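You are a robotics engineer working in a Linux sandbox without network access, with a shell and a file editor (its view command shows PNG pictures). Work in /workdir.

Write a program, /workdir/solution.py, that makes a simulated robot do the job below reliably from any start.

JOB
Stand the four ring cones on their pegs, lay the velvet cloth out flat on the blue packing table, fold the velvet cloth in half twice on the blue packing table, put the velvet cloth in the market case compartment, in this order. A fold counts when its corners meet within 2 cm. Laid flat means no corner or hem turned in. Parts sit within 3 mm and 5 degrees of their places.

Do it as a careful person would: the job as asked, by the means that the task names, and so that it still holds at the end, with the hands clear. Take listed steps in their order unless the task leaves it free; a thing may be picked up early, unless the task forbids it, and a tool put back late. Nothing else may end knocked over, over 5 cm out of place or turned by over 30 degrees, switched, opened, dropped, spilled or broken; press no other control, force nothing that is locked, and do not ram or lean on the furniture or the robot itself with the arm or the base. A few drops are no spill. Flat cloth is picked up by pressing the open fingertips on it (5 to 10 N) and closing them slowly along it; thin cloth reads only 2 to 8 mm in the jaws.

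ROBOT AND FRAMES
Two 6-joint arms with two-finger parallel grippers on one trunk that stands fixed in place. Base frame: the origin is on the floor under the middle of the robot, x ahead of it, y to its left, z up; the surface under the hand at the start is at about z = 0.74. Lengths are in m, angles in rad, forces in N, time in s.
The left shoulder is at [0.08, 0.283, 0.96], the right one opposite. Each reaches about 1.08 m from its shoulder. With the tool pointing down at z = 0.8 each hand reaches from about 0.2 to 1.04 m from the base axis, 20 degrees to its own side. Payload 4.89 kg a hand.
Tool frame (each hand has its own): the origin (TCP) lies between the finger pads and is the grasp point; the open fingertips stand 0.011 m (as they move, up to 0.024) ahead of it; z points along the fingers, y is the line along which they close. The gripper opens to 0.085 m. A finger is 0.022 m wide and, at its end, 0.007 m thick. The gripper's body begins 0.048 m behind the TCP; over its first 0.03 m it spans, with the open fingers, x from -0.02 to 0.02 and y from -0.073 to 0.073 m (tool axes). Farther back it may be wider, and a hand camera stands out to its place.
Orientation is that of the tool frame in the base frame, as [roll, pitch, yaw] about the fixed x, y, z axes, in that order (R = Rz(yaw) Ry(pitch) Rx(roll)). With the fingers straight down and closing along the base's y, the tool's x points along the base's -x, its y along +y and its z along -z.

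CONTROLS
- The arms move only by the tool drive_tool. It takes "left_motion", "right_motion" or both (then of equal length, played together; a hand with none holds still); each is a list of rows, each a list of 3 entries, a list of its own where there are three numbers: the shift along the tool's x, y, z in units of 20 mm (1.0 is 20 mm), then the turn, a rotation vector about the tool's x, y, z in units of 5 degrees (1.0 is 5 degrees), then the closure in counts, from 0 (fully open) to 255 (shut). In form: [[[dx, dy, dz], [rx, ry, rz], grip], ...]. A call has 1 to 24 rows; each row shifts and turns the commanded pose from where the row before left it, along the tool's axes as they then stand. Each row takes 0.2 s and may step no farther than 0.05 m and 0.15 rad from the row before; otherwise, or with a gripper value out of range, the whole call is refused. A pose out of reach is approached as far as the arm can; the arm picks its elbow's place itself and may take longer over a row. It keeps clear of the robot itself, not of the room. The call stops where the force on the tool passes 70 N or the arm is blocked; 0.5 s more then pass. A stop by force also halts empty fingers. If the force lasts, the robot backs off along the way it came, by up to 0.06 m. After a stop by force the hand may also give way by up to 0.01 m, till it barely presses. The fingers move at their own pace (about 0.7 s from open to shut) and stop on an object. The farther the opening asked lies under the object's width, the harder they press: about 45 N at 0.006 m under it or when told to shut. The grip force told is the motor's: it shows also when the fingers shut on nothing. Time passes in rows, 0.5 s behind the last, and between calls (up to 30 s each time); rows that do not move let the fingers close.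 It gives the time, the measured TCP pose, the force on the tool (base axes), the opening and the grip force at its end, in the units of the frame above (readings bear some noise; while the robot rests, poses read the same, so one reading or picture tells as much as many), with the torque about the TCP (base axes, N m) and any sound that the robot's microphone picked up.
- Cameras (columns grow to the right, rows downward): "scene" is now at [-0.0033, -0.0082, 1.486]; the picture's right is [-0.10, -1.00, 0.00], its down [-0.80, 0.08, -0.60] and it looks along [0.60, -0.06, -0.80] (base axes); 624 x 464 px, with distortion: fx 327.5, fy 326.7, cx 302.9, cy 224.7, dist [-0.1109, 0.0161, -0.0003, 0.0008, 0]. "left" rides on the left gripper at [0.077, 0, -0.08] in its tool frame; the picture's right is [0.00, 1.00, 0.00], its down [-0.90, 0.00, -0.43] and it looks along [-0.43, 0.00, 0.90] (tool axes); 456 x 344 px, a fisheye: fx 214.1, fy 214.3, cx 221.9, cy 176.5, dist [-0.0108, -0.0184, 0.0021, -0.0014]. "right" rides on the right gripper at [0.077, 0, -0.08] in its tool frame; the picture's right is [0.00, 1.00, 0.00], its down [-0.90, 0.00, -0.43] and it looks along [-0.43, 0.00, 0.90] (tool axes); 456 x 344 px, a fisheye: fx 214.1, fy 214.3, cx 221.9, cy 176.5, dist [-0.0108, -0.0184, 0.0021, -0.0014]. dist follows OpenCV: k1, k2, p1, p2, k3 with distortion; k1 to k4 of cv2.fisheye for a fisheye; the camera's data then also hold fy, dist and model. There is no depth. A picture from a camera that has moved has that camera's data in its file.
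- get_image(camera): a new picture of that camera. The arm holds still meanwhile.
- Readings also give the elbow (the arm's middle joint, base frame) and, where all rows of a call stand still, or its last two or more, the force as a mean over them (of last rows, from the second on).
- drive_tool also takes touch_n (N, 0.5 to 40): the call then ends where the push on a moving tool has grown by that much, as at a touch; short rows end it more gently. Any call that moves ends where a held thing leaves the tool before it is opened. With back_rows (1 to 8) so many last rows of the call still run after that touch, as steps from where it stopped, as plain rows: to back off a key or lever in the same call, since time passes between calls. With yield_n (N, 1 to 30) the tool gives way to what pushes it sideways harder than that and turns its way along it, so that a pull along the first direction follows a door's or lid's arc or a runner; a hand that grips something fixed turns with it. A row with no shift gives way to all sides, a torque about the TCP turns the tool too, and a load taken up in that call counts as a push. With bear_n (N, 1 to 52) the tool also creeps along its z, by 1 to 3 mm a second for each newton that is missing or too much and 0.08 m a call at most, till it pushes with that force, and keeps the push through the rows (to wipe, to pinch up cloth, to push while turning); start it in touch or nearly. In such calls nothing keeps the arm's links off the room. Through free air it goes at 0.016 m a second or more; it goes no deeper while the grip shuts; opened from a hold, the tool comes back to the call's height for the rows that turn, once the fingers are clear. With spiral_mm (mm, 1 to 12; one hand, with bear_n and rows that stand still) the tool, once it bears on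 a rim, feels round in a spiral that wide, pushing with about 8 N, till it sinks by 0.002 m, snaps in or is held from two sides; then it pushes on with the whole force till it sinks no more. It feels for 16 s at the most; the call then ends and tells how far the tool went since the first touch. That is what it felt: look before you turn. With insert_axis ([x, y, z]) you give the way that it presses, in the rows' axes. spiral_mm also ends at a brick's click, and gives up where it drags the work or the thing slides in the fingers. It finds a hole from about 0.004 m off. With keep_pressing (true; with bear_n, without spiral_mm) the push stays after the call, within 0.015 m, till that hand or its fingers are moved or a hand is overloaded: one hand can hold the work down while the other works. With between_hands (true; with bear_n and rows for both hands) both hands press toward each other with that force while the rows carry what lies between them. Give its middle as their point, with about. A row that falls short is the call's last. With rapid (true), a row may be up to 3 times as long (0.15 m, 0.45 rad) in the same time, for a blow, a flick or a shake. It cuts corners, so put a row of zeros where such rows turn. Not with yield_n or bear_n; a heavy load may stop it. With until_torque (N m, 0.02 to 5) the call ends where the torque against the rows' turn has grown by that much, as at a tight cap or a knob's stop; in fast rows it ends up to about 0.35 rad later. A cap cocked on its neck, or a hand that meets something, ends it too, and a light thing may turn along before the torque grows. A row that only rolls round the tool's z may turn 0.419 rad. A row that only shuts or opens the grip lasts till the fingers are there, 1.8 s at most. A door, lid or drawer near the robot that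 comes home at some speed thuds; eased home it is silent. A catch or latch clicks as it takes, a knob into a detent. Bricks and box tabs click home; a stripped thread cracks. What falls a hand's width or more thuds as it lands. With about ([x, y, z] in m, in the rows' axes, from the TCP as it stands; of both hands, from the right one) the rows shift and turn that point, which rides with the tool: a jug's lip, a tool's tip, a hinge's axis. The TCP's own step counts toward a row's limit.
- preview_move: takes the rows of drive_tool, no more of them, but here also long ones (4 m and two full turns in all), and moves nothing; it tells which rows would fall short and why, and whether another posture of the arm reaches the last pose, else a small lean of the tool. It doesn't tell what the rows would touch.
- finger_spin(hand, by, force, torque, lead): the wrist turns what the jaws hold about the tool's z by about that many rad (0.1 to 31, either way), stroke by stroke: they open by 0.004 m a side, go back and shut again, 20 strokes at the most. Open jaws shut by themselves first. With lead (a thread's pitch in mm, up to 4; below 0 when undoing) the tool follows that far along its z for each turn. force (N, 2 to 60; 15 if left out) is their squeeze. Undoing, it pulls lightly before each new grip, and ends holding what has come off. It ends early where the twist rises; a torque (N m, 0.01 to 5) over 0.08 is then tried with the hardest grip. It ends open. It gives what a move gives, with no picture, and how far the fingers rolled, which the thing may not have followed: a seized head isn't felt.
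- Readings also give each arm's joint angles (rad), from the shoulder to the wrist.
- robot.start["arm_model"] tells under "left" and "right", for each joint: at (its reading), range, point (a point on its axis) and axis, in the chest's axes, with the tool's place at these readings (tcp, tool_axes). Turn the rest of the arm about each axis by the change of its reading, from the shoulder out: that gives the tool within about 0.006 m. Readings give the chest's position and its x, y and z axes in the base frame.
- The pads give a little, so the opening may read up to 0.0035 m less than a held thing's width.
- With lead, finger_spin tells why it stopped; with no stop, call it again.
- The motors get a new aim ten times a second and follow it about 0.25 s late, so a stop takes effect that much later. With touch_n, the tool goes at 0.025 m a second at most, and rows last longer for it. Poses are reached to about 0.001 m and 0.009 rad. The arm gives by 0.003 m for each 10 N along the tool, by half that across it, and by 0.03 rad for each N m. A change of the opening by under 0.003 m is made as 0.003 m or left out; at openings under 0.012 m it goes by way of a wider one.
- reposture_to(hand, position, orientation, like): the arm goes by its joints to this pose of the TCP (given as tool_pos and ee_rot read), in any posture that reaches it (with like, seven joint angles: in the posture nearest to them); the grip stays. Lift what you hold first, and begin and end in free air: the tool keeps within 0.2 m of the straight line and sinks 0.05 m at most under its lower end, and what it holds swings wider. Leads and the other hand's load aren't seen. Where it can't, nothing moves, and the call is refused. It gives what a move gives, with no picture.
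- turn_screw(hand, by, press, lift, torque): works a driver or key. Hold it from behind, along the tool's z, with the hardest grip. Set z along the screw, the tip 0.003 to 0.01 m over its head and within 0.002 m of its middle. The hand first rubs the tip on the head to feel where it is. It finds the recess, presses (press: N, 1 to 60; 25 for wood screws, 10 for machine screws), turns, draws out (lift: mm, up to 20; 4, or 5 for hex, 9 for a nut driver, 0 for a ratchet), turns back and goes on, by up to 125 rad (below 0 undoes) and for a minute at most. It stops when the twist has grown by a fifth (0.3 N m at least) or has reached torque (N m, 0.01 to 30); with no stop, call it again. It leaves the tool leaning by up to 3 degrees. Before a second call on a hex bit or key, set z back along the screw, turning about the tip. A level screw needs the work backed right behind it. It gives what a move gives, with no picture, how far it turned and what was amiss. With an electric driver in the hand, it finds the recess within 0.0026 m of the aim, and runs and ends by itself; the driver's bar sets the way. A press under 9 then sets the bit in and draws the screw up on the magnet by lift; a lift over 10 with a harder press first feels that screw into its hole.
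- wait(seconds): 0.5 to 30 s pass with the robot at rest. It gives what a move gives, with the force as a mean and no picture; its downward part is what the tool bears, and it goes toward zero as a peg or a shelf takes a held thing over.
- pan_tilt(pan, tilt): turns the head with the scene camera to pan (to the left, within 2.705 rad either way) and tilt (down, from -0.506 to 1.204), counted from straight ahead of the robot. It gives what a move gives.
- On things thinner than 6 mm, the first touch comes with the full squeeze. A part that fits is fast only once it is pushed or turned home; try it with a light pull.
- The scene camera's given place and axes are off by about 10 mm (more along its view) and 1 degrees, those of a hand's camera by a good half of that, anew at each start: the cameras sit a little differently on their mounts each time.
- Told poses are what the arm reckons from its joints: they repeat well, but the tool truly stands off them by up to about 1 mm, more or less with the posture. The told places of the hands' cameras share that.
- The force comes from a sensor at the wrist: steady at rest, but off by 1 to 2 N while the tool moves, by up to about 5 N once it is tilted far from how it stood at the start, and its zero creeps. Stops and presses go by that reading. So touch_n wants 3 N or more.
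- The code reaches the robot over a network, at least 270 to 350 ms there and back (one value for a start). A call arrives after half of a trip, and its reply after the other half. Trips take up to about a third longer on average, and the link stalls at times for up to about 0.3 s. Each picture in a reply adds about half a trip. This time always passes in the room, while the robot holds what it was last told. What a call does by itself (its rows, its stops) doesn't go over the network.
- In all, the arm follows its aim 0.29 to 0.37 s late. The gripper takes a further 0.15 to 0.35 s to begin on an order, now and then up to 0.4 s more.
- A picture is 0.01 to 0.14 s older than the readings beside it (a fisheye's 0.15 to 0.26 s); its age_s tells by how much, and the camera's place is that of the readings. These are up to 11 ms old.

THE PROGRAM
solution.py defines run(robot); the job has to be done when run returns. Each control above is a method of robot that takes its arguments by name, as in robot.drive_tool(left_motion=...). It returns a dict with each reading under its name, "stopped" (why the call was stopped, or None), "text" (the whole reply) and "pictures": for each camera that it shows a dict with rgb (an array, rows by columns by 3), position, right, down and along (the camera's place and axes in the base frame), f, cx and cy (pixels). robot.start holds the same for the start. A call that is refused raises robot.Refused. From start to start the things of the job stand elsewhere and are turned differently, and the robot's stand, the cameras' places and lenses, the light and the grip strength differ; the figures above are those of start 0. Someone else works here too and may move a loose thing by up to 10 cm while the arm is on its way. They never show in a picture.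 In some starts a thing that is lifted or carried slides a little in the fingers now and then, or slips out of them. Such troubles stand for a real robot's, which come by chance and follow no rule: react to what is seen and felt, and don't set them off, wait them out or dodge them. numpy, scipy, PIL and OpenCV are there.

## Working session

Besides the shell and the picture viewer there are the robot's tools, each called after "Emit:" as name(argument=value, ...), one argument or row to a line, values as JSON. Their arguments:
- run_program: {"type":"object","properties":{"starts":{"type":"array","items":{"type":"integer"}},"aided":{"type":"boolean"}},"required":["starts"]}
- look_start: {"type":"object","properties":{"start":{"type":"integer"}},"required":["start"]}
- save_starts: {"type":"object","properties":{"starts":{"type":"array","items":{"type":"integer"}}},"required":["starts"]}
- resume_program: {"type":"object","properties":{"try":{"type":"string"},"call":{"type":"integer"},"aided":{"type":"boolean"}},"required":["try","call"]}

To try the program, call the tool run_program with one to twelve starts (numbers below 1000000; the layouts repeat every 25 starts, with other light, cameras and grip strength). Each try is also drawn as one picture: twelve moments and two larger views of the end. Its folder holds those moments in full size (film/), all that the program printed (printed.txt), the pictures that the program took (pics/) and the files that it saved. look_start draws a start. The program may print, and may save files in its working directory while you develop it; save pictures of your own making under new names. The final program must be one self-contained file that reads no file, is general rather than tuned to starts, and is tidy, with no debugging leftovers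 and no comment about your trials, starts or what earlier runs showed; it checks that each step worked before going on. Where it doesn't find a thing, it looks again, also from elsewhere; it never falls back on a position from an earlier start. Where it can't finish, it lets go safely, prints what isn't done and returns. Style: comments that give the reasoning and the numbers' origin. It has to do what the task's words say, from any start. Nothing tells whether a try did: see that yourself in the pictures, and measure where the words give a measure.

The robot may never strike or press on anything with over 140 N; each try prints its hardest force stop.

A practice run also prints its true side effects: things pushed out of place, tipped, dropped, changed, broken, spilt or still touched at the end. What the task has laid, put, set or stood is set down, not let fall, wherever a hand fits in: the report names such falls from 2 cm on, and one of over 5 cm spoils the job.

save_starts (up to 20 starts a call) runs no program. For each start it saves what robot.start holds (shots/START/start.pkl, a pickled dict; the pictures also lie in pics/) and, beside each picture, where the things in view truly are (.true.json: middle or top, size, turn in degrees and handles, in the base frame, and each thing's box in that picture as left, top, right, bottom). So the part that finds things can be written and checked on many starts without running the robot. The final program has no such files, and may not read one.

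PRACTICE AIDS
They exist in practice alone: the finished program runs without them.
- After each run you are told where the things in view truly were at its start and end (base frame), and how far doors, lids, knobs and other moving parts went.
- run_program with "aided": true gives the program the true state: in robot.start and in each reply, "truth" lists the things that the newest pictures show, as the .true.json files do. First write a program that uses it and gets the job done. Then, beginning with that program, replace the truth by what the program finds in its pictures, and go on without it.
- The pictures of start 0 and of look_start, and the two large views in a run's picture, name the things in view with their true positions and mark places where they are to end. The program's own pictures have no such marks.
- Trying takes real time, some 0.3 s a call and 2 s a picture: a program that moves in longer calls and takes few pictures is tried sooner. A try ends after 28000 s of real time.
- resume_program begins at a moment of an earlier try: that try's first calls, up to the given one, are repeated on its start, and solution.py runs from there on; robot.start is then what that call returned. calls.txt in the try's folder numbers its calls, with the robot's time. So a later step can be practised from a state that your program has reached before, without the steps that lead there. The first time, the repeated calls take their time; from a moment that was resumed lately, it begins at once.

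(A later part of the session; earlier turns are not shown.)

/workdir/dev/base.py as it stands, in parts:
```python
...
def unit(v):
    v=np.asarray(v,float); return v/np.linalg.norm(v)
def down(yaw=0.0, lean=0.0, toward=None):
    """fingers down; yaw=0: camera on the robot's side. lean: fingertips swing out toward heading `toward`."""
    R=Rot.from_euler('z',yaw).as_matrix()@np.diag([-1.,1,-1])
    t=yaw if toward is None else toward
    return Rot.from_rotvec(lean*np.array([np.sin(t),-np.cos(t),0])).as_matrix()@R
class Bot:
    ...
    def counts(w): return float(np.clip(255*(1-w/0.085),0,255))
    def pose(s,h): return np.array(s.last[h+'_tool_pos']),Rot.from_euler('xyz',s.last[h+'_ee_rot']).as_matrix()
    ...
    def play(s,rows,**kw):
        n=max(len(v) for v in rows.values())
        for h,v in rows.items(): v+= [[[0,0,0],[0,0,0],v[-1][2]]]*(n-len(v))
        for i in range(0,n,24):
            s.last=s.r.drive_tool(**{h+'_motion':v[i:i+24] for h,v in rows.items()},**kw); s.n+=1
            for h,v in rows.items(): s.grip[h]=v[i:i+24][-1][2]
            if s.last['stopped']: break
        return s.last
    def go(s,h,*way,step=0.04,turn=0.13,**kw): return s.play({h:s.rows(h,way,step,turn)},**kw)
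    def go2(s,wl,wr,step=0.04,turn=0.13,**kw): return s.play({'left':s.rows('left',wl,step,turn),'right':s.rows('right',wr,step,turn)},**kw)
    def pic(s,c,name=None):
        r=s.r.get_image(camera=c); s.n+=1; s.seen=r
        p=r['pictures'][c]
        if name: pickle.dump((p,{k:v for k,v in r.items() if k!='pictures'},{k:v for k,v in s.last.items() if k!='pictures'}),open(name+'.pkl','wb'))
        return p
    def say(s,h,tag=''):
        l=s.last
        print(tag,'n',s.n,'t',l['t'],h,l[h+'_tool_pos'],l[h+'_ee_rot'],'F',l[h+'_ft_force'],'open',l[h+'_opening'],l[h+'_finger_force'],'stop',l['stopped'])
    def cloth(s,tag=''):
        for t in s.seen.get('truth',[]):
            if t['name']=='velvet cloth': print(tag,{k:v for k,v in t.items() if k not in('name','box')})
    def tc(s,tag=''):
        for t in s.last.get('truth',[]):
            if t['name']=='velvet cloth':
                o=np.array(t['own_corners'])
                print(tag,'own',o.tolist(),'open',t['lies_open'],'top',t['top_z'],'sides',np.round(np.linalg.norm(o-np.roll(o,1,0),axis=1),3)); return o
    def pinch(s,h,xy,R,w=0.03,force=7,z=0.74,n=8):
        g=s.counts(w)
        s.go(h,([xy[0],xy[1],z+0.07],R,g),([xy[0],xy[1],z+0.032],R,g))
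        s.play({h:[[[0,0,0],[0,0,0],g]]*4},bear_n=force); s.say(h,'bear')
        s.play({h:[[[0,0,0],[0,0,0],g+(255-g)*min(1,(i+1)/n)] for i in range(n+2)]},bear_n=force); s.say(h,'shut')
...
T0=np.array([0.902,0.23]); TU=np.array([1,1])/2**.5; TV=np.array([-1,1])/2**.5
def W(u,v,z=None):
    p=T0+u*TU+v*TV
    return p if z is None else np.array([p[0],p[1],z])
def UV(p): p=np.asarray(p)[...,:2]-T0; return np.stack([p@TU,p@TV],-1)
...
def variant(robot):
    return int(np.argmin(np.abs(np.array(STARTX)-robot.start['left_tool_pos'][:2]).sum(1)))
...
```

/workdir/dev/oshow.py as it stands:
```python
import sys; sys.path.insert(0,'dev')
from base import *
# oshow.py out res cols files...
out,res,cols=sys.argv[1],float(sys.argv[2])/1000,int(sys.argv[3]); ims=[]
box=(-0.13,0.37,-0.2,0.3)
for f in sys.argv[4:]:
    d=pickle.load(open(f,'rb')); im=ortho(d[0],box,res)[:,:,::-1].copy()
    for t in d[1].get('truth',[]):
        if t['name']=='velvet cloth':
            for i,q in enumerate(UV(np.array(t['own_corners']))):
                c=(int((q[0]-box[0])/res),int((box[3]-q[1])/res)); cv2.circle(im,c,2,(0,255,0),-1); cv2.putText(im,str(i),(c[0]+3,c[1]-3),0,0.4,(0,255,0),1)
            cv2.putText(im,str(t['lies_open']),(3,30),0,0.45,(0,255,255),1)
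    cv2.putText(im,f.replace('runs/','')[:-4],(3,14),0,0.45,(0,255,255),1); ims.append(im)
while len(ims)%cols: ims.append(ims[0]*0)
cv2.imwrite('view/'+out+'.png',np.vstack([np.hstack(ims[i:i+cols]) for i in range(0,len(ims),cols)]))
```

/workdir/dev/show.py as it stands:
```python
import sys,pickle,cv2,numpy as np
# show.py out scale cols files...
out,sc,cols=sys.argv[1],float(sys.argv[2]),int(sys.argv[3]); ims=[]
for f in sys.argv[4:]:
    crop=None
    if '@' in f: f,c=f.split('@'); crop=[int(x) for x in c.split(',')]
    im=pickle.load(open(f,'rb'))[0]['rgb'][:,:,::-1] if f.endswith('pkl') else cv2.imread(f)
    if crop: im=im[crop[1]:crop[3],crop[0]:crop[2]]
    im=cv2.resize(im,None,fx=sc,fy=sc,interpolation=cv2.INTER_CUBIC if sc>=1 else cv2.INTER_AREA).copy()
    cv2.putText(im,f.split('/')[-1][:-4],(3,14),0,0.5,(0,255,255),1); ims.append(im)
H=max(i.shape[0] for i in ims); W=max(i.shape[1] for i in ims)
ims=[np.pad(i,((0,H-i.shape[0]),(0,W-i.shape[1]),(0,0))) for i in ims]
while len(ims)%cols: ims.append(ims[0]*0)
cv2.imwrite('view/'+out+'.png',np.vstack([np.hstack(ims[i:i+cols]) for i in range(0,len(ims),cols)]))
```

View /workdir/view/a.png

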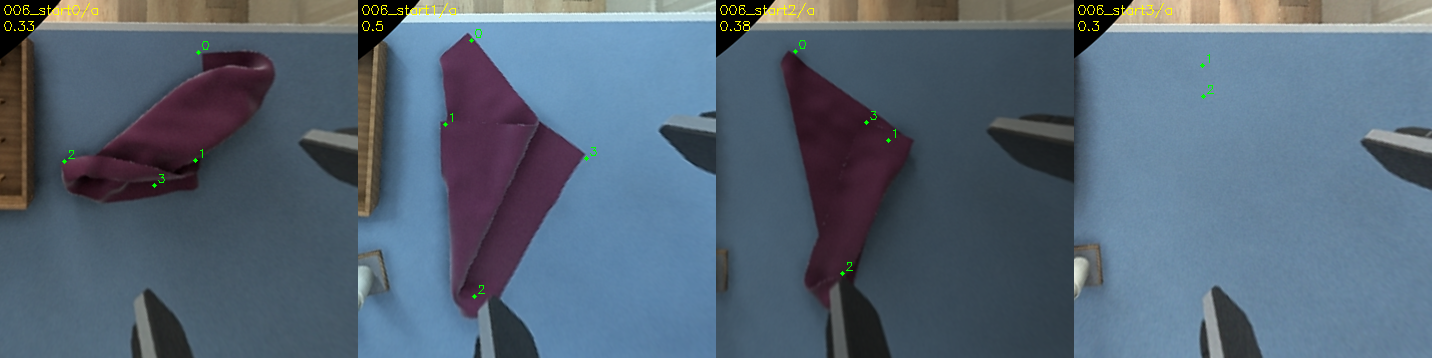

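```bash
cd /workdir; cat >> dev/base.py <<'E'
D=np.radians
BASE={'left':np.array([0.06,0.42,0.96]),'right':np.array([0.06,-0.42,0.96])}
def stretch(h,p,R):
    """shoulder to wrist-1 distance (max 0.817)"""
    z=R[:,2]; w=np.asarray(p)-0.242*z-BASE[h]; sg=-1 if h=='left' else 1
    r=np.hypot(w[0],w[1]); phi=np.arctan2(w[1],w[0])-sg*np.arcsin(0.134/r)
    n=np.array([-np.sin(phi),np.cos(phi),0]); d5=unit(np.cross(z,n))
    return np.linalg.norm(w-sg*0.134*n-0.1*d5)
def leanR(h,p,yaw,least=0.0,lim=0.808,toward=None):
    d=np.array(p[:2])-BASE[h][:2]; hd=np.arctan2(d[1],d[0]) if toward is None else toward
    L=np.arange(least,1.6,0.02); S=np.array([stretch(h,p,down(yaw,l,hd)) for l in L])
    ok=np.nonzero(S<lim)[0]
    return down(yaw,L[ok[0]] if len(ok) else L[np.argmin(S)],hd)
def top(b,name,u=0.1,v=0.08):
    p=W(u,v,0.95); p[0]+=0.0
    b.go('left',(p,leanR('left',p,0),0),step=0.05,turn=0.145); c=b.pic('left',name)
    for t in b.seen.get('truth',[]):
        if t['name']=='velvet cloth':
            o=UV(np.array(t['own_corners'])); print(name,'uv',np.round(o,3).tolist(),'open',t['lies_open'],'top',t['top_z'],'sides',np.round(np.linalg.norm(o-np.roll(o,1,0),axis=1),3),'t',b.last['t'])
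            return o
E
python3 - <<'E'
import sys; sys.path.insert(0,'dev')
from base import *
# check: start pose elbow angle
for h,p,q in(('left',[0.5,0.3483,1.0122],2.011),('right',[0.6055,-0.087,0.985],1.534)):
    print(stretch(h,p,down(0)),np.sqrt(.425**2+.392**2+2*.425*.392*np.cos(q)))
for z in(0.765,0.8,0.85,0.95,1.05,1.15,1.25):
  out=[]
  for lean in(0,15,30,45,60,75,90):
    best=0
    for r in np.arange(0.6,1.15,0.004):
        if any(stretch('right',BASE['right']*[1,1,0]+[r,0,z],down(0,D(lean),D(t)))<0.812 for t in(0,)): best=r
    out.append(round(best,3))
  print(z,np.array(out))
E
cat > dev/e5.py <<'E'
def run(robot):
    b=Bot(robot); t0=time.time(); k=variant(robot); print('variant',k)
    case=[t for t in robot.start['truth'] if t['name']=='market case'][0]; ue=UV(np.array(case['centre']))[0]+0.14
    Rr=down(D(45),D(85))
    b.go2([([0.85,0.2,0.95],down(np.radians(-45)))],[(W(-0.4,0.1,1.0),Rr)],step=0.05,turn=0.145)
    c=np.array([0.879,0.163]); d=unit([0.6,0.8])
    b.pinch('left',c+d*0.03,down(D(-45)),w=0.05,n=2)
    H=W(-0.04,0.15,1.24)
    b.go('left',(b.pose('left')[0]+[0,0,0.05],),(W(0.03,0.12,1.05),leanR('left',W(0.03,0.12,1.05),D(-45))),(H,down(D(-45))),(H,None,None,6)); b.say('left')
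    b.pic('right','h0'); o=b.tc('hang')
    j=max((1,3),key=lambda i:np.linalg.norm(o[i,:2]-H[:2])); r=o[j,:2]-H[:2]
    turn=(D(225)-np.arctan2(r[1],r[0])); yaw=(D(-45)+turn+np.pi)%(2*np.pi)-np.pi; print(j,'yaw',np.degrees(yaw))
    b.go('left',(H,down((yaw+D(-45))/2)),(H,down(yaw)),(H,None,None,6)); o=b.tc('hang'); b.pic('right','h1')
    g=o[j]+[0,0,0.012]+np.r_[TU,0]*0.002
    b.go('right',(g-np.r_[TU,0]*0.08,)); b.pic('right','h2'); o=b.tc('hang'); g=o[j]+[0,0,0.012]+np.r_[TU,0]*0.002
    b.go('right',(g,),(None,None,255),(None,None,255,2),step=0.03); b.say('right'); b.pic('right','h3')
    S=0.21; u0=ue+0.05
    pl=W(u0+S,0.1,1.08); pr=W(u0,0.1,1.08)
    b.go2([(pl,leanR('left',pl,D(-45)),None,16)],[(pr,None,None,16)]); b.say('left'); b.say('right'); b.tc('two'); b.pic('scene','h4')
    print('real',time.time()-t0)
E
cat dev/base.py dev/e5.py > solution.py
```

```text
0.4385212847119874 0.4385254533056356
0.5889072350702768 0.5886822313804219
0.765 [0.92  0.98  1.028 1.056 1.064 1.048 1.008]
0.8 [0.916 0.976 1.028 1.06  1.072 1.056 1.02 ]
0.85 [0.908 0.972 1.028 1.064 1.076 1.068 1.036]
0.95 [0.888 0.956 1.012 1.056 1.08  1.08  1.056]
1.05 [0.848 0.924 0.988 1.04  1.072 1.08  1.064]
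1.15 [0.796 0.876 0.948 1.008 1.048 1.064 1.06 ]
1.25 [0.724 0.812 0.892 0.964 1.012 1.04  1.04 ]
```

Emit:
run_program(
  starts=[0],
  aided=true,
)

```text
start 0: the program ran to its end; ended at 35 s after 14 calls; force stops 0; side effects: velvet cloth is still touched; picture: runs/007_start0/film.png
truly, at the start (base frame, m): market case middle [0.651, 0.161, 0.756], turned -134.0 degrees; ring cone middle [0.792, 0.075, 0.786], turned 134.0 degrees; ring cone middle [0.746, 0.03, 0.786], turned 134.0 degrees; ring cone middle [0.7, -0.015, 0.786], turned 134.0 degrees; ring cone middle [0.655, -0.059, 0.786], turned 134.0 degrees; velvet cloth middle [0.949, 0.301, 0.755], its own corners [[0.97, 0.364, 0.741], [0.883, 0.323, 0.741], [0.879, 0.163, 0.741], [1.029, 0.34, 0.741]], 35% lying open; blue packing table top [0.902, 0.23, 0.74], turned 135.0 degrees; market case compartment top [0.624, 0.133, 0.746], turned -134.0 degrees; grey cone board middle [0.723, 0.008, 0.743], turned -136.0 degrees
truly, at the end (base frame, m): market case middle [0.651, 0.161, 0.756], turned -134.0 degrees; ring cone middle [0.792, 0.075, 0.786], turned 134.0 degrees; ring cone middle [0.746, 0.03, 0.786], turned 134.0 degrees; ring cone middle [0.7, -0.015, 0.786], turned 134.0 degrees; ring cone middle [0.655, -0.059, 0.786], turned 134.0 degrees; velvet cloth middle [0.848, 0.338, 1.032], its own corners [[0.835, 0.274, 0.902], [0.801, 0.271, 1.072], [0.94, 0.421, 1.052], [0.838, 0.312, 1.022]], 19% lying open; blue packing table top [0.902, 0.23, 0.74], turned 135.0 degrees; market case compartment top [0.624, 0.133, 0.746], turned -134.0 degrees; grey cone board middle [0.723, 0.008, 0.743], turned -136.0 degrees
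variant 0
bear n 3 t 6.9 left [0.8976, 0.1863, 0.762] [-3.138, -0.003, 2.358] F [0.0, 0.5, 2.3] open 0.0508 0.8 stop None
shut n 4 t 14.5 left [0.8977, 0.1864, 0.765] [3.14, 0.003, 2.358] F [-1.9, 0.4, 6.9] open 0.0027 6.4 stop None
 n 5 t 19.8 left [0.7692, 0.3078, 1.236] [-3.138, -0.002, 2.358] F [-0.8, 0.3, -0.6] open 0.0027 4.4 stop None
hang own [[0.801, 0.292, 0.856], [0.689, 0.283, 0.981], [0.755, 0.312, 1.198], [0.784, 0.286, 0.96]] open 0.12 top 1.223 sides [0.106 0.168 0.229 0.241]
1 yaw -17.489123851210575
hang own [[0.802, 0.31, 0.86], [0.701, 0.257, 0.985], [0.754, 0.305, 1.202], [0.785, 0.293, 0.964]] open 0.12 top 1.227 sides [0.107 0.169 0.228 0.24 ]
hang own [[0.802, 0.317, 0.86], [0.71, 0.25, 0.985], [0.754, 0.305, 1.202], [0.788, 0.3, 0.964]] open 0.12 top 1.228 sides [0.106 0.169 0.228 0.24 ]
 n 11 t 29.9 right [0.7112, 0.2516, 0.9968] [3.114, 1.482, -2.384] F [-6.6, -6.4, -2.4] open 0.0024 44.7 stop None
 n 13 t 34.5 left [0.9535, 0.4239, 1.0809] [2.986, 0.154, 2.347] F [-0.1, 0.5, -0.2] open 0.0027 5.5 stop None
 n 13 t 34.5 right [0.8047, 0.2751, 1.0794] [3.115, 1.482, -2.383] F [-6.5, -5.7, -2.6] open 0.0024 44.6 stop None
two own [[0.833, 0.273, 0.902], [0.801, 0.271, 1.072], [0.939, 0.421, 1.052], [0.837, 0.312, 1.023]] open 0.19 top 1.104 sides [0.127 0.173 0.205 0.152]
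real 90.89628148078918
```

```bash
cd /workdir; D=runs/007_start0; python3 dev/show.py a 1.1 3 $D/h[0-3].pkl $D/h4.pkl@0,0,456,344
```

```text
(no output)
```

View /workdir/view/a.png

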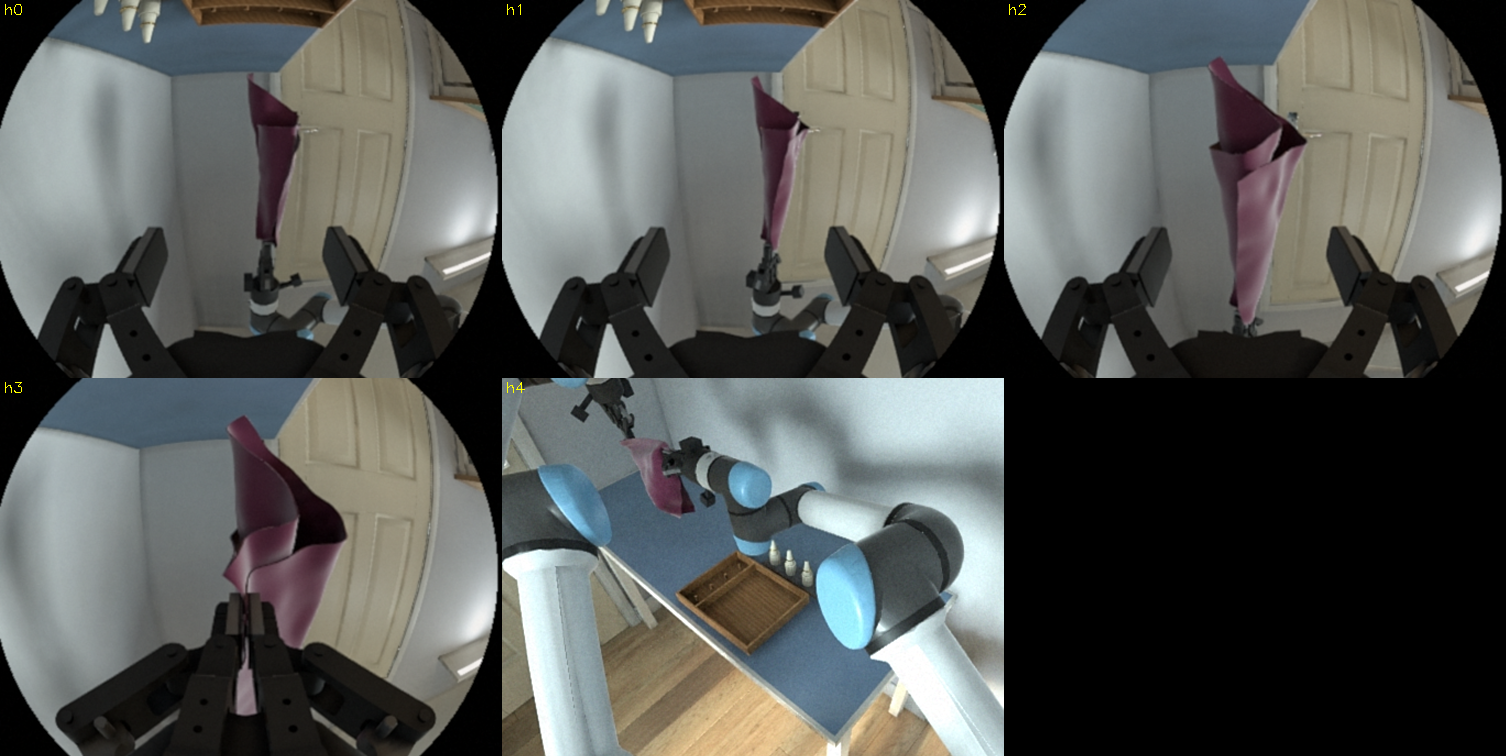

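```bash
cd /workdir; cat >> dev/base.py <<'E'
def closeR(p,ang,lim=0.806):
    """closing axis level and along heading ang; lean about it only as far as reach needs"""
    best=None
    for yaw in (ang-np.pi/2,ang+np.pi/2):
        yaw=(yaw+np.pi)%(2*np.pi)-np.pi
        if abs(yaw)>np.pi/2+1e-6: continue
        for l in np.arange(0,1.0,0.02):
            R=down(yaw,l)
            s=stretch('left',p,R)
            if best is None or s<best[0]: best=(s,R)
            if s<lim: return R
    return best[1]
def tipTCP(xy,R,lift=0.0,z=0.74):
    """TCP that puts the lowest edge of the shut fingertips at xy"""
    x=R[:,0]; e=R[:,2]*0.024+(-np.sign(x[2])*x*0.011*min(1,abs(x[2])*5))
    return np.array([xy[0],xy[1],z+lift])-e
def pinch(b,xy,ang,w=0.05,force=7,R=None,h='left',z=0.74,say=False):
    if R is None: R=closeR([xy[0],xy[1],0.77],ang)
    g=b.counts(w); g1=b.counts(0.009); Z=[0,0,0]
    b.go(h,(tipTCP(xy,R,0.05,z),R,g),step=0.05,turn=0.145); b.go(h,(tipTCP(xy,R,0.003,z),R,g,3))
    b.play({h:[[Z,Z,g]]*5},bear_n=force)
    if say: b.say(h,'bear')
    b.play({h:[[Z,Z,g1]]*2},bear_n=force)
    if say: b.say(h,'half')
    b.play({h:[[Z,Z,255]]*2})
    if say: b.say(h,'shut')
    return R
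def letgo(b,h='left',w=0.05):
    p,R=b.pose(h); b.go(h,(None,None,b.counts(w)),(p+[0,0,0.06],None,None,3))
E
cat > dev/e6.py <<'E'
def run(robot):
    b=Bot(robot); t0=time.time()
    o=top(b,'s0')
    tg={3:(0.22,-0.02),0:(0.23,0.23),1:(-0.03,0.23),2:(-0.03,-0.03)}
    inw={3:(-1,0),1:(0.7,-0.7)}
    for n,i in enumerate([3,1,0,2]):
        d=unit(inw.get(i,unit(o[(i+1)%4]-o[i])+unit(o[i-1]-o[i])))
        q=o[i]+d*0.03; ang=np.arctan2(d[1],d[0])+D(45)
        R=pinch(b,W(*q),ang,say=True)
        t=np.array(tg[i]); d1=unit(np.array([0.1,0.1])-t); t=t+d1*0.025
        yaw=np.arctan2(-R[1,0],-R[0,0])
        p=b.pose('left')[0]; p1=W(*t,0.79); R1=leanR('left',p1,yaw)
        b.go('left',(p+[0,0,0.03],)); b.tc('lift'); b.say('left')
        b.go('left',(tipTCP(W(*t),R1,0.03),R1),(tipTCP(W(*t),R1,0.004),R1),step=0.025)
        letgo(b); o=top(b,f's{n+1}')
    print('real',time.time()-t0)
E
cat dev/base.py dev/e6.py > solution.py
```

```text
(no output)
```

Emit:
resume_program(
  try="runs/006_start1",
  call=10,
  aided=true,
)

```text
start 1: the program ran to its end; ended at 124 s after 42 calls; force stops 0; side effects: none; picture: runs/008_start1/film.png
truly, at the start (base frame, m): market case middle [0.65, 0.161, 0.756], turned -139.0 degrees; ring cone middle [0.883, 0.089, 0.786], turned 148.0 degrees; ring cone middle [0.848, 0.034, 0.786], turned 148.0 degrees; ring cone middle [0.814, -0.02, 0.786], turned 148.0 degrees; ring cone middle [0.78, -0.074, 0.786], turned 148.0 degrees; velvet cloth middle [0.949, 0.301, 0.755], its own corners [[0.97, 0.364, 0.741], [0.883, 0.323, 0.741], [0.879, 0.163, 0.741], [1.029, 0.34, 0.741]], 35% lying open; blue packing table top [0.902, 0.23, 0.74], turned 135.0 degrees; market case compartment top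 [0.621, 0.135, 0.746], turned -139.0 degrees; grey cone board middle [0.831, 0.007, 0.743], turned -122.0 degrees
truly, at the end (base frame, m): market case middle [0.65, 0.161, 0.756], turned -139.0 degrees; ring cone middle [0.883, 0.089, 0.786], turned 148.0 degrees; ring cone middle [0.848, 0.034, 0.786], turned 148.0 degrees; ring cone middle [0.814, -0.02, 0.786], turned 148.0 degrees; ring cone middle [0.78, -0.074, 0.786], turned 148.0 degrees; velvet cloth middle [0.883, 0.338, 0.746], its own corners [[0.846, 0.523, 0.741], [0.821, 0.405, 0.742], [0.899, 0.136, 0.741], [0.999, 0.39, 0.741]], 50% lying open; blue packing table top [0.902, 0.23, 0.74], turned 135.0 degrees; market case compartment top [0.621, 0.135, 0.746], turned -139.0 degrees; grey cone board middle [0.831, 0.007, 0.743], turned -122.0 degrees
5 0.247 0.23 ]
 n 8 t 48.1 left [0.959, 0.398, 0.7909] [-3.14, -0.002, 2.358] F [-0.4, 0.5, -0.3] open 0.0026 29.3 stop None
s1 uv [[0.202, 0.184], [0.109, 0.102], [0.033, -0.124], [0.234, -0.021]] open 0.52 top 0.764 sides [0.207 0.124 0.239 0.227] t 55.0
bear n 15 t 62.4 left [0.9385, 0.3784, 0.7623] [3.134, 0.003, 1.575] F [-0.1, -0.1, 7.2] open 0.0509 1.3 stop None
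half n 16 t 65.3 left [0.9388, 0.3785, 0.7671] [3.131, 0.002, 1.573] F [1.8, -0.2, 7.5] open 0.0093 6.4 stop None
shut n 17 t 67.2 left [0.9396, 0.3785, 0.7677] [3.133, 0.003, 1.573] F [2.2, 0.4, 8.1] open 0.0045 24.7 stop None
lift own [[0.899, 0.484, 0.741], [0.934, 0.376, 0.763], [1.012, 0.166, 0.741], [1.08, 0.398, 0.742]] open 0.44 top 0.789 sides [0.2   0.116 0.225 0.242]
 n 18 t 68.4 left [0.9382, 0.3788, 0.7915] [-3.142, 0.002, 1.572] F [-0.5, 0.1, -0.6] open 0.0045 24.2 stop None
s2 uv [[0.017, 0.3], [-0.046, 0.234], [-0.059, -0.009], [0.117, 0.153]] open 0.46 top 0.765 sides [0.178 0.091 0.244 0.239] t 78.3
bear n 25 t 84.5 left [0.723, 0.4307, 0.7622] [-3.133, 0.0, -2.445] F [-1.4, -1.1, 7.4] open 0.0509 1.2 stop None
half n 26 t 86.8 left [0.7231, 0.4309, 0.7664] [-3.133, 0.002, -2.447] F [1.8, 0.0, 7.7] open 0.0093 2.7 stop None
shut n 27 t 93.0 left [0.722, 0.432, 0.7661] [3.14, -0.004, -2.447] F [-4.0, 2.1, 8.5] open 0.0019 14.8 stop None
lift own [[0.725, 0.445, 0.705], [0.692, 0.378, 0.754], [0.861, 0.19, 0.741], [0.866, 0.437, 0.741]] open 0.44 top 0.78 sides [0.146 0.089 0.253 0.247]
 n 28 t 94.3 left [0.7218, 0.431, 0.7923] [-3.14, -0.004, -2.447] F [-0.5, 0.8, -0.9] open 0.0019 13.9 stop None
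s3 uv [[0.234, 0.265], [0.161, 0.238], [-0.052, 0.11], [0.19, 0.069]] open 0.46 top 0.774 sides [0.201 0.078 0.248 0.244] t 102.9
bear n 35 t 109.1 left [0.8049, 0.2956, 0.7618] [-3.138, 0.0, 2.543] F [-2.0, 0.8, 7.0] open 0.0509 0.8 stop None
half n 36 t 111.7 left [0.805, 0.2949, 0.7651] [3.14, 0.005, 2.543] F [-0.5, -1.5, 7.6] open 0.008 1.0 stop None
shut n 37 t 113.5 left [0.8054, 0.2956, 0.7648] [-3.14, 0.0, 2.543] F [-0.5, -1.1, 6.8] open 0.0019 26.0 stop None
lift own [[0.884, 0.574, 0.741], [0.837, 0.492, 0.748], [0.804, 0.25, 0.741], [0.979, 0.388, 0.741]] open 0.44 top 0.785 sides [0.209 0.095 0.244 0.223]
 n 38 t 114.8 left [0.8043, 0.2958, 0.7911] [-3.138, -0.003, 2.543] F [-0.2, 0.9, -0.2] open 0.0019 25.6 stop None
s4 uv [[0.168, 0.247], [0.066, 0.181], [-0.069, -0.064], [0.182, 0.045]] open 0.5 top 0.766 sides [0.203 0.121 0.28  0.273] t 123.0
real 173.8359615802765
```

```bash
cd /workdir; python3 dev/oshow.py a 1.6 5 runs/008*/s?.pkl
```

```text
(no output)
```

View /workdir/view/a.png

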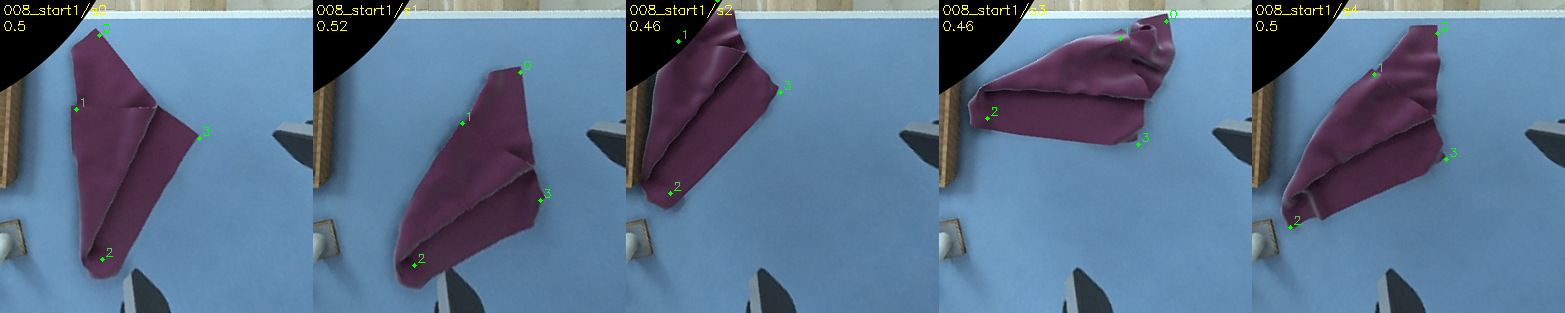

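```bash
cd /workdir
cat >> dev/base.py <<'E'
def thing(b,name):
    for src in (b.last,getattr(b,'seen',{}),b.r.start):
        for t in src.get('truth',[]):
            if t['name']==name: return t
def look(b,name,u=-0.45,v=0.03):
    b.go('left',(W(u+0.03,v,1.08),down(D(45),-0.1),0),step=0.05,turn=0.145); c=b.pic('left',name)
    t=thing(b,'velvet cloth'); o=UV(np.array(t['own_corners']))
    print(name,'uv',np.round(o,3).tolist(),'open',t['lies_open'],'top',t['top_z'],'t',b.last['t'])
    return o
def slide_case(b,du,h='left'):
    c=thing(b,'market case'); a=D(c['yaw']+180); d=np.array([np.cos(a),np.sin(a),0]); p=np.array(c['centre'])-d*0.137; p[2]=0.778
    R=down(a-np.pi/2); g=b.counts(0.03)
    b.go(h,(p+[0,0,0.1],R,g),step=0.05,turn=0.145); b.go(h,(p,R,g),(None,None,255),(None,None,255,2),step=0.025); b.say(h,'case')
    b.go(h,(p+np.r_[TU,0]*du,),step=0.015); b.say(h,'case')
    b.go(h,(None,None,g),(b.pose(h)[0]+[0,0,0.1],))
E
sed -i 's/^box=.*/import os; box=eval(os.environ.get("BOX","(-0.7,-0.2,-0.22,0.3)"))/' dev/oshow.py
cat > dev/e7.py <<'E'
def run(robot):
    b=Bot(robot); t0=time.time(); k=variant(robot); print('variant',k)
    b.go2([([0.85,0.2,0.95],down(np.radians(-45)))],[([0.4,-0.35,1.05],)],step=0.05,turn=0.145)
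    c=np.array([0.879,0.163]); d=unit([0.6,0.8])
    R=pinch(b,c+d*0.03,D(45),say=k==1)
    yaw=D({1:-45,5:45,10:0,12:90,18:-90,21:135}[k])
    b.go('left',(b.pose('left')[0]+[0,0,0.05],),(W(0.0,0.1,1.08),leanR('left',W(0.0,0.1,1.08),D(-45))),(W(-0.1,0.15,1.24),down(D(-45))),(W(-0.3,0.1,1.24),down((yaw-D(45))/2)),(W(-0.54,-0.08,1.18),down(yaw)),(None,None,None,4))
    b.say('left')
    b.go('left',(W(-0.54,-0.08,1.14),),(W(-0.54,0.0,1.04),),(W(-0.54,0.12,0.88),),(W(-0.54,0.22,0.79),),(W(-0.54,0.23,0.768),),step=0.025)
    letgo(b)
    ue=UV(thing(b,'market case')['centre'])[0]-0.14
    slide_case(b,-0.22-ue)
    look(b,'a')
    print('real',time.time()-t0)
E
cat dev/base.py dev/e7.py > solution.py
```

```text
(no output)
```

Emit:
run_program(
  starts=[1,5,10,12,18,21],
  aided=true,
)

```text
start 1: the program ran to its end; ended at 49 s after 16 calls; force stops 0; side effects: none; picture: runs/009_start1/film.png
truly, at the start (base frame, m): market case middle [0.65, 0.161, 0.756], turned -139.0 degrees; ring cone middle [0.883, 0.089, 0.786], turned 148.0 degrees; ring cone middle [0.848, 0.034, 0.786], turned 148.0 degrees; ring cone middle [0.814, -0.02, 0.786], turned 148.0 degrees; ring cone middle [0.78, -0.074, 0.786], turned 148.0 degrees; velvet cloth middle [0.949, 0.301, 0.755], its own corners [[0.97, 0.364, 0.741], [0.883, 0.323, 0.741], [0.879, 0.163, 0.741], [1.029, 0.34, 0.741]], 35% lying open; blue packing table top [0.902, 0.23, 0.74], turned 135.0 degrees; market case compartment top [0.621, 0.135, 0.746], turned -139.0 degrees; grey cone board middle [0.831, 0.007, 0.743], turned -122.0 degrees
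truly, at the end (base frame, m): market case middle [0.755, 0.264, 0.756], turned -139.0 degrees; ring cone middle [0.883, 0.089, 0.786], turned 148.0 degrees; ring cone middle [0.848, 0.034, 0.786], turned 148.0 degrees; ring cone middle [0.814, -0.02, 0.786], turned 148.0 degrees; ring cone middle [0.78, -0.074, 0.786], turned 148.0 degrees; velvet cloth middle [0.464, -0.068, 0.754], its own corners [[0.597, -0.187, 0.741], [0.469, -0.017, 0.742], [0.337, 0.017, 0.741], [0.502, -0.151, 0.742]], 32% lying open; blue packing table top [0.902, 0.23, 0.74], turned 135.0 degrees; market case compartment top [0.726, 0.239, 0.746], turned -139.0 degrees; grey cone board middle [0.831, 0.007, 0.743], turned -122.0 degrees
variant 1
bear n 4 t 10.0 left [0.8981, 0.1871, 0.7614] [3.142, 0.005, 2.357] F [-1.7, 2.7, 8.4] open 0.0509 1.0 stop None
half n 5 t 13.1 left [0.898, 0.1863, 0.765] [3.14, 0.009, 2.354] F [-2.1, 0.7, 8.3] open 0.0083 1.2 stop None
shut n 6 t 15.8 left [0.8979, 0.1862, 0.7649] [3.14, 0.012, 2.355] F [-2.2, 0.7, 6.4] open 0.0019 39.9 stop None
 n 8 t 24.3 left [0.583, -0.161, 1.1842] [3.138, -0.002, 2.351] F [0.4, 1.2, 0.4] open 0.0019 39.5 stop None
case n 12 t 39.5 left [0.5465, 0.071, 0.778] [-3.14, 0.002, 2.288] F [0.7, 0.9, 0.7] open 0.0061 39.7 stop None
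case n 13 t 42.5 left [0.6504, 0.1748, 0.7778] [-3.138, 0.002, 2.285] F [-1.1, -1.7, -0.6] open 0.0061 39.7 stop None
a uv [[-0.511, -0.079], [-0.481, 0.132], [-0.55, 0.249], [-0.552, 0.013]] open 0.32 top 0.784 t 48.3
real 106.49268817901611

start 5: the program ran to its end; ended at 45 s after 16 calls; force stops 0; side effects: none; picture: runs/009_start5/film.png
truly, at the start (base frame, m): market case middle [0.671, 0.18, 0.756], turned -135.0 degrees; ring cone middle [0.9, 0.088, 0.786], turned 141.0 degrees; ring cone middle [0.859, 0.038, 0.786], turned 141.0 degrees; ring cone middle [0.819, -0.012, 0.786], turned 141.0 degrees; ring cone middle [0.778, -0.061, 0.786], turned 141.0 degrees; velvet cloth middle [0.949, 0.301, 0.755], its own corners [[0.97, 0.364, 0.741], [0.883, 0.323, 0.741], [0.879, 0.163, 0.741], [1.029, 0.34, 0.741]], 35% lying open; blue packing table top [0.902, 0.23, 0.74], turned 135.0 degrees; market case compartment top [0.643, 0.152, 0.746], turned -135.0 degrees; grey cone board middle [0.839, 0.013, 0.743], turned -129.0 degrees
truly, at the end (base frame, m): market case middle [0.754, 0.265, 0.756], turned -135.0 degrees; ring cone middle [0.9, 0.088, 0.786], turned 141.0 degrees; ring cone middle [0.859, 0.038, 0.786], turned 141.0 degrees; ring cone middle [0.819, -0.012, 0.786], turned 141.0 degrees; ring cone middle [0.778, -0.061, 0.786], turned 141.0 degrees; velvet cloth middle [0.44, -0.107, 0.753], its own corners [[0.552, -0.236, 0.742], [0.462, -0.059, 0.741], [0.37, -0.018, 0.749], [0.528, -0.076, 0.741]], 34% lying open; blue packing table top [0.902, 0.23, 0.74], turned 135.0 degrees; market case compartment top [0.726, 0.237, 0.746], turned -135.0 degrees; grey cone board middle [0.839, 0.013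, 0.743], turned -129.0 degrees
variant 5
 n 8 t 21.5 left [0.5841, -0.1608, 1.1845] [-3.142, -0.005, -2.477] F [-0.5, 0.0, -1.4] open 0.0025 28.4 stop None
case n 12 t 36.4 left [0.5748, 0.0829, 0.7781] [-3.141, 0.0, 2.354] F [0.7, -1.1, 0.3] open 0.0059 44.7 stop None
case n 13 t 39.0 left [0.6578, 0.1672, 0.7779] [3.142, 0.0, 2.356] F [-0.2, -0.9, -0.6] open 0.0059 44.2 stop None
a uv [[-0.577, -0.082], [-0.515, 0.107], [-0.552, 0.201], [-0.481, 0.048]] open 0.34 top 0.785 t 44.4
real 103.74011540412903

start 10: the program ran to its end; ended at 45 s after 16 calls; force stops 0; side effects: none; picture: runs/009_start10/film.png
truly, at the start (base frame, m): market case middle [0.62, 0.135, 0.756], turned -137.0 degrees; ring cone middle [0.881, 0.029, 0.786], turned 121.0 degrees; ring cone middle [0.826, -0.004, 0.786], turned 121.0 degrees; ring cone middle [0.771, -0.036, 0.786], turned 121.0 degrees; ring cone middle [0.716, -0.069, 0.786], turned 121.0 degrees; velvet cloth middle [0.949, 0.301, 0.755], its own corners [[0.97, 0.364, 0.741], [0.883, 0.323, 0.741], [0.879, 0.163, 0.741], [1.029, 0.34, 0.741]], 35% lying open; blue packing table top [0.902, 0.23, 0.74], turned 135.0 degrees; market case compartment top [0.592, 0.109, 0.746], turned -137.0 degrees; grey cone board middle [0.799, -0.02, 0.743], turned -149.0 degrees
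truly, at the end (base frame, m): market case middle [0.753, 0.267, 0.756], turned -137.0 degrees; ring cone middle [0.881, 0.029, 0.786], turned 121.0 degrees; ring cone middle [0.826, -0.004, 0.786], turned 121.0 degrees; ring cone middle [0.771, -0.036, 0.786], turned 121.0 degrees; ring cone middle [0.716, -0.069, 0.786], turned 121.0 degrees; velvet cloth middle [0.461, -0.076, 0.752], its own corners [[0.572, -0.215, 0.741], [0.435, -0.084, 0.741], [0.342, -0.016, 0.744], [0.542, -0.127, 0.771]], 36% lying open; blue packing table top [0.902, 0.23, 0.74], turned 135.0 degrees; market case compartment top [0.724, 0.24, 0.746], turned -137.0 degrees; grey cone board middle [0.799, -0.02, 0.743], turned -149.0 degrees
variant 10
 n 8 t 21.1 left [0.5872, -0.1542, 1.1875] [-3.138, -0.002, 3.068] F [0.0, 0.1, 0.2] open 0.002 31.7 stop None
case n 12 t 34.7 left [0.5195, 0.0414, 0.7784] [-3.141, 0.0, 2.318] F [0.6, -0.1, 0.3] open 0.006 31.4 stop None
case n 13 t 38.2 left [0.6518, 0.1739, 0.7785] [-3.14, 0.0, 2.316] F [-1.6, -0.3, 0.0] open 0.006 31.1 stop None
a uv [[-0.548, -0.081], [-0.552, 0.108], [-0.57, 0.222], [-0.507, 0.002]] open 0.36 top 0.782 t 44.0
real 98.81840491294861

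start 12: the program ran to its end; ended at 50 s after 16 calls; force stops 0; side effects: none; picture: runs/009_start12/film.png
truly, at the start (base frame, m): market case middle [0.628, 0.128, 0.756], turned -134.0 degrees; ring cone middle [0.841, 0.082, 0.786], turned 159.0 degrees; ring cone middle [0.818, 0.023, 0.786], turned 159.0 degrees; ring cone middle [0.796, -0.037, 0.786], turned 159.0 degrees; ring cone middle [0.773, -0.097, 0.786], turned 159.0 degrees; velvet cloth middle [0.949, 0.301, 0.755], its own corners [[0.97, 0.364, 0.741], [0.883, 0.323, 0.741], [0.879, 0.163, 0.741], [1.029, 0.34, 0.741]], 35% lying open; blue packing table top [0.902, 0.23, 0.74], turned 135.0 degrees; market case compartment top [0.602, 0.1, 0.746], turned -134.0 degrees; grey cone board middle [0.807, -0.007, 0.743], turned -111.0 degrees
truly, at the end (base frame, m): market case middle [0.761, 0.258, 0.756], turned -134.0 degrees; ring cone middle [0.841, 0.082, 0.786], turned 159.0 degrees; ring cone middle [0.818, 0.023, 0.786], turned 159.0 degrees; ring cone middle [0.796, -0.037, 0.786], turned 159.0 degrees; ring cone middle [0.773, -0.097, 0.786], turned 159.0 degrees; velvet cloth middle [0.45, -0.098, 0.751], its own corners [[0.572, -0.173, 0.746], [0.479, -0.186, 0.756], [0.397, 0.013, 0.746], [0.518, -0.156, 0.743]], 31% lying open; blue packing table top [0.902, 0.23, 0.74], turned 135.0 degrees; market case compartment top [0.734, 0.23, 0.746], turned -134.0 degrees; grey cone board middle [0.807, -0.007, 0.743], turned -111.0 degrees
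variant 12
 n 8 t 22.4 left [0.5801, -0.1684, 1.1819] [-3.137, 0.002, -1.731] F [0.1, 0.0, 0.3] open 0.002 19.5 stop None
case n 12 t 39.7 left [0.5333, 0.0297, 0.7785] [3.138, 0.003, 2.379] F [0.7, 0.4, 0.2] open 0.006 27.3 stop None
case n 13 t 43.4 left [0.6651, 0.16, 0.7786] [-3.141, 0.004, 2.372] F [-1.1, -2.4, 2.0] open 0.006 27.5 stop None
a uv [[-0.518, -0.052], [-0.593, 0.005], [-0.511, 0.204], [-0.544, -0.001]] open 0.31 top 0.78 t 49.0
real 106.74659895896912

start 18: the program ran to its end; ended at 42 s after 16 calls; force stops 0; side effects: none; picture: runs/009_start18/film.png
truly, at the start (base frame, m): market case middle [0.634, 0.156, 0.756], turned -136.0 degrees; ring cone middle [0.892, 0.071, 0.786], turned 136.0 degrees; ring cone middle [0.848, 0.024, 0.786], turned 136.0 degrees; ring cone middle [0.804, -0.022, 0.786], turned 136.0 degrees; ring cone middle [0.76, -0.068, 0.786], turned 136.0 degrees; velvet cloth middle [0.949, 0.301, 0.755], its own corners [[0.97, 0.364, 0.741], [0.883, 0.323, 0.741], [0.879, 0.163, 0.741], [1.029, 0.34, 0.741]], 35% lying open; blue packing table top [0.902, 0.23, 0.74], turned 135.0 degrees; market case compartment top [0.606, 0.129, 0.746], turned -136.0 degrees; grey cone board middle [0.826, 0.001, 0.743], turned -134.0 degrees
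truly, at the end (base frame, m): market case middle [0.749, 0.269, 0.756], turned -136.0 degrees; ring cone middle [0.892, 0.071, 0.786], turned 136.0 degrees; ring cone middle [0.848, 0.024, 0.786], turned 136.0 degrees; ring cone middle [0.804, -0.022, 0.786], turned 136.0 degrees; ring cone middle [0.76, -0.068, 0.786], turned 136.0 degrees; velvet cloth middle [0.46, -0.073, 0.754], its own corners [[0.591, -0.162, 0.745], [0.543, -0.097, 0.765], [0.352, 0.037, 0.741], [0.454, -0.176, 0.75]], 29% lying open; blue packing table top [0.902, 0.23, 0.74], turned 135.0 degrees; market case compartment top [0.721, 0.242, 0.746], turned -136.0 degrees; grey cone board middle [0.826, 0.001, 0.743], turned -134.0 degrees
variant 18
 n 8 t 19.2 left [0.5868, -0.1558, 1.1866] [-3.138, 0.002, 1.644] F [-0.1, 0.0, -0.2] open 0.002 39.1 stop None
case n 12 t 32.8 left [0.5352, 0.0606, 0.7777] [3.14, 0.003, 2.342] F [-0.4, 0.6, 0.2] open 0.0059 41.1 stop None
case n 13 t 35.9 left [0.6507, 0.1744, 0.7775] [3.141, 0.004, 2.339] F [-0.9, -1.9, 1.1] open 0.0059 41.4 stop None
a uv [[-0.497, -0.057], [-0.485, 0.023], [-0.525, 0.252], [-0.604, 0.03]] open 0.29 top 0.794 t 41.5
real 99.0374686717987

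start 21: the program ran to its end; ended at 49 s after 16 calls; force stops 0; side effects: none; picture: runs/009_start21/film.png
truly, at the start (base frame, m): market case middle [0.664, 0.152, 0.756], turned -135.0 degrees; ring cone middle [0.881, 0.067, 0.786], turned 159.0 degrees; ring cone middle [0.858, 0.007, 0.786], turned 159.0 degrees; ring cone middle [0.835, -0.053, 0.786], turned 159.0 degrees; ring cone middle [0.812, -0.113, 0.786], turned 159.0 degrees; velvet cloth middle [0.949, 0.301, 0.755], its own corners [[0.97, 0.364, 0.741], [0.883, 0.323, 0.741], [0.879, 0.163, 0.741], [1.029, 0.34, 0.741]], 35% lying open; blue packing table top [0.902, 0.23, 0.74], turned 135.0 degrees; market case compartment top [0.636, 0.125, 0.746], turned -135.0 degrees; grey cone board middle [0.846, -0.023, 0.743], turned -111.0 degrees
truly, at the end (base frame, m): market case middle [0.764, 0.255, 0.756], turned -135.0 degrees; ring cone middle [0.881, 0.067, 0.786], turned 159.0 degrees; ring cone middle [0.858, 0.007, 0.786], turned 159.0 degrees; ring cone middle [0.835, -0.053, 0.786], turned 159.0 degrees; ring cone middle [0.812, -0.113, 0.786], turned 159.0 degrees; velvet cloth middle [0.475, -0.096, 0.751], its own corners [[0.55, -0.227, 0.747], [0.569, -0.114, 0.757], [0.382, 0.017, 0.741], [0.442, -0.112, 0.742]], 33% lying open; blue packing table top [0.902, 0.23, 0.74], turned 135.0 degrees; market case compartment top [0.737, 0.228, 0.746], turned -135.0 degrees; grey cone board middle [0.846, -0.023, 0.743], turned -111.0 degrees
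variant 21
 n 8 t 23.1 left [0.5823, -0.1637, 1.1829] [3.139, 0.0, -1.03] F [-0.2, 0.3, 0.2] open 0.0024 17.8 stop None
case n 12 t 40.1 left [0.5675, 0.0544, 0.7783] [3.14, -0.002, 2.358] F [0.4, 0.2, 1.0] open 0.006 26.7 stop None
case n 13 t 43.1 left [0.6681, 0.1571, 0.7779] [-3.14, -0.003, 2.358] F [-2.0, -2.6, 3.8] open 0.006 25.8 stop None
a uv [[-0.572, -0.074], [-0.479, -0.008], [-0.518, 0.217], [-0.567, 0.083]] open 0.33 top 0.776 t 48.8
real 108.83915400505066
```

```bash
cd /workdir; python3 dev/oshow.py a 1.7 6 runs/009*/a.pkl
```

```text
(no output)
```

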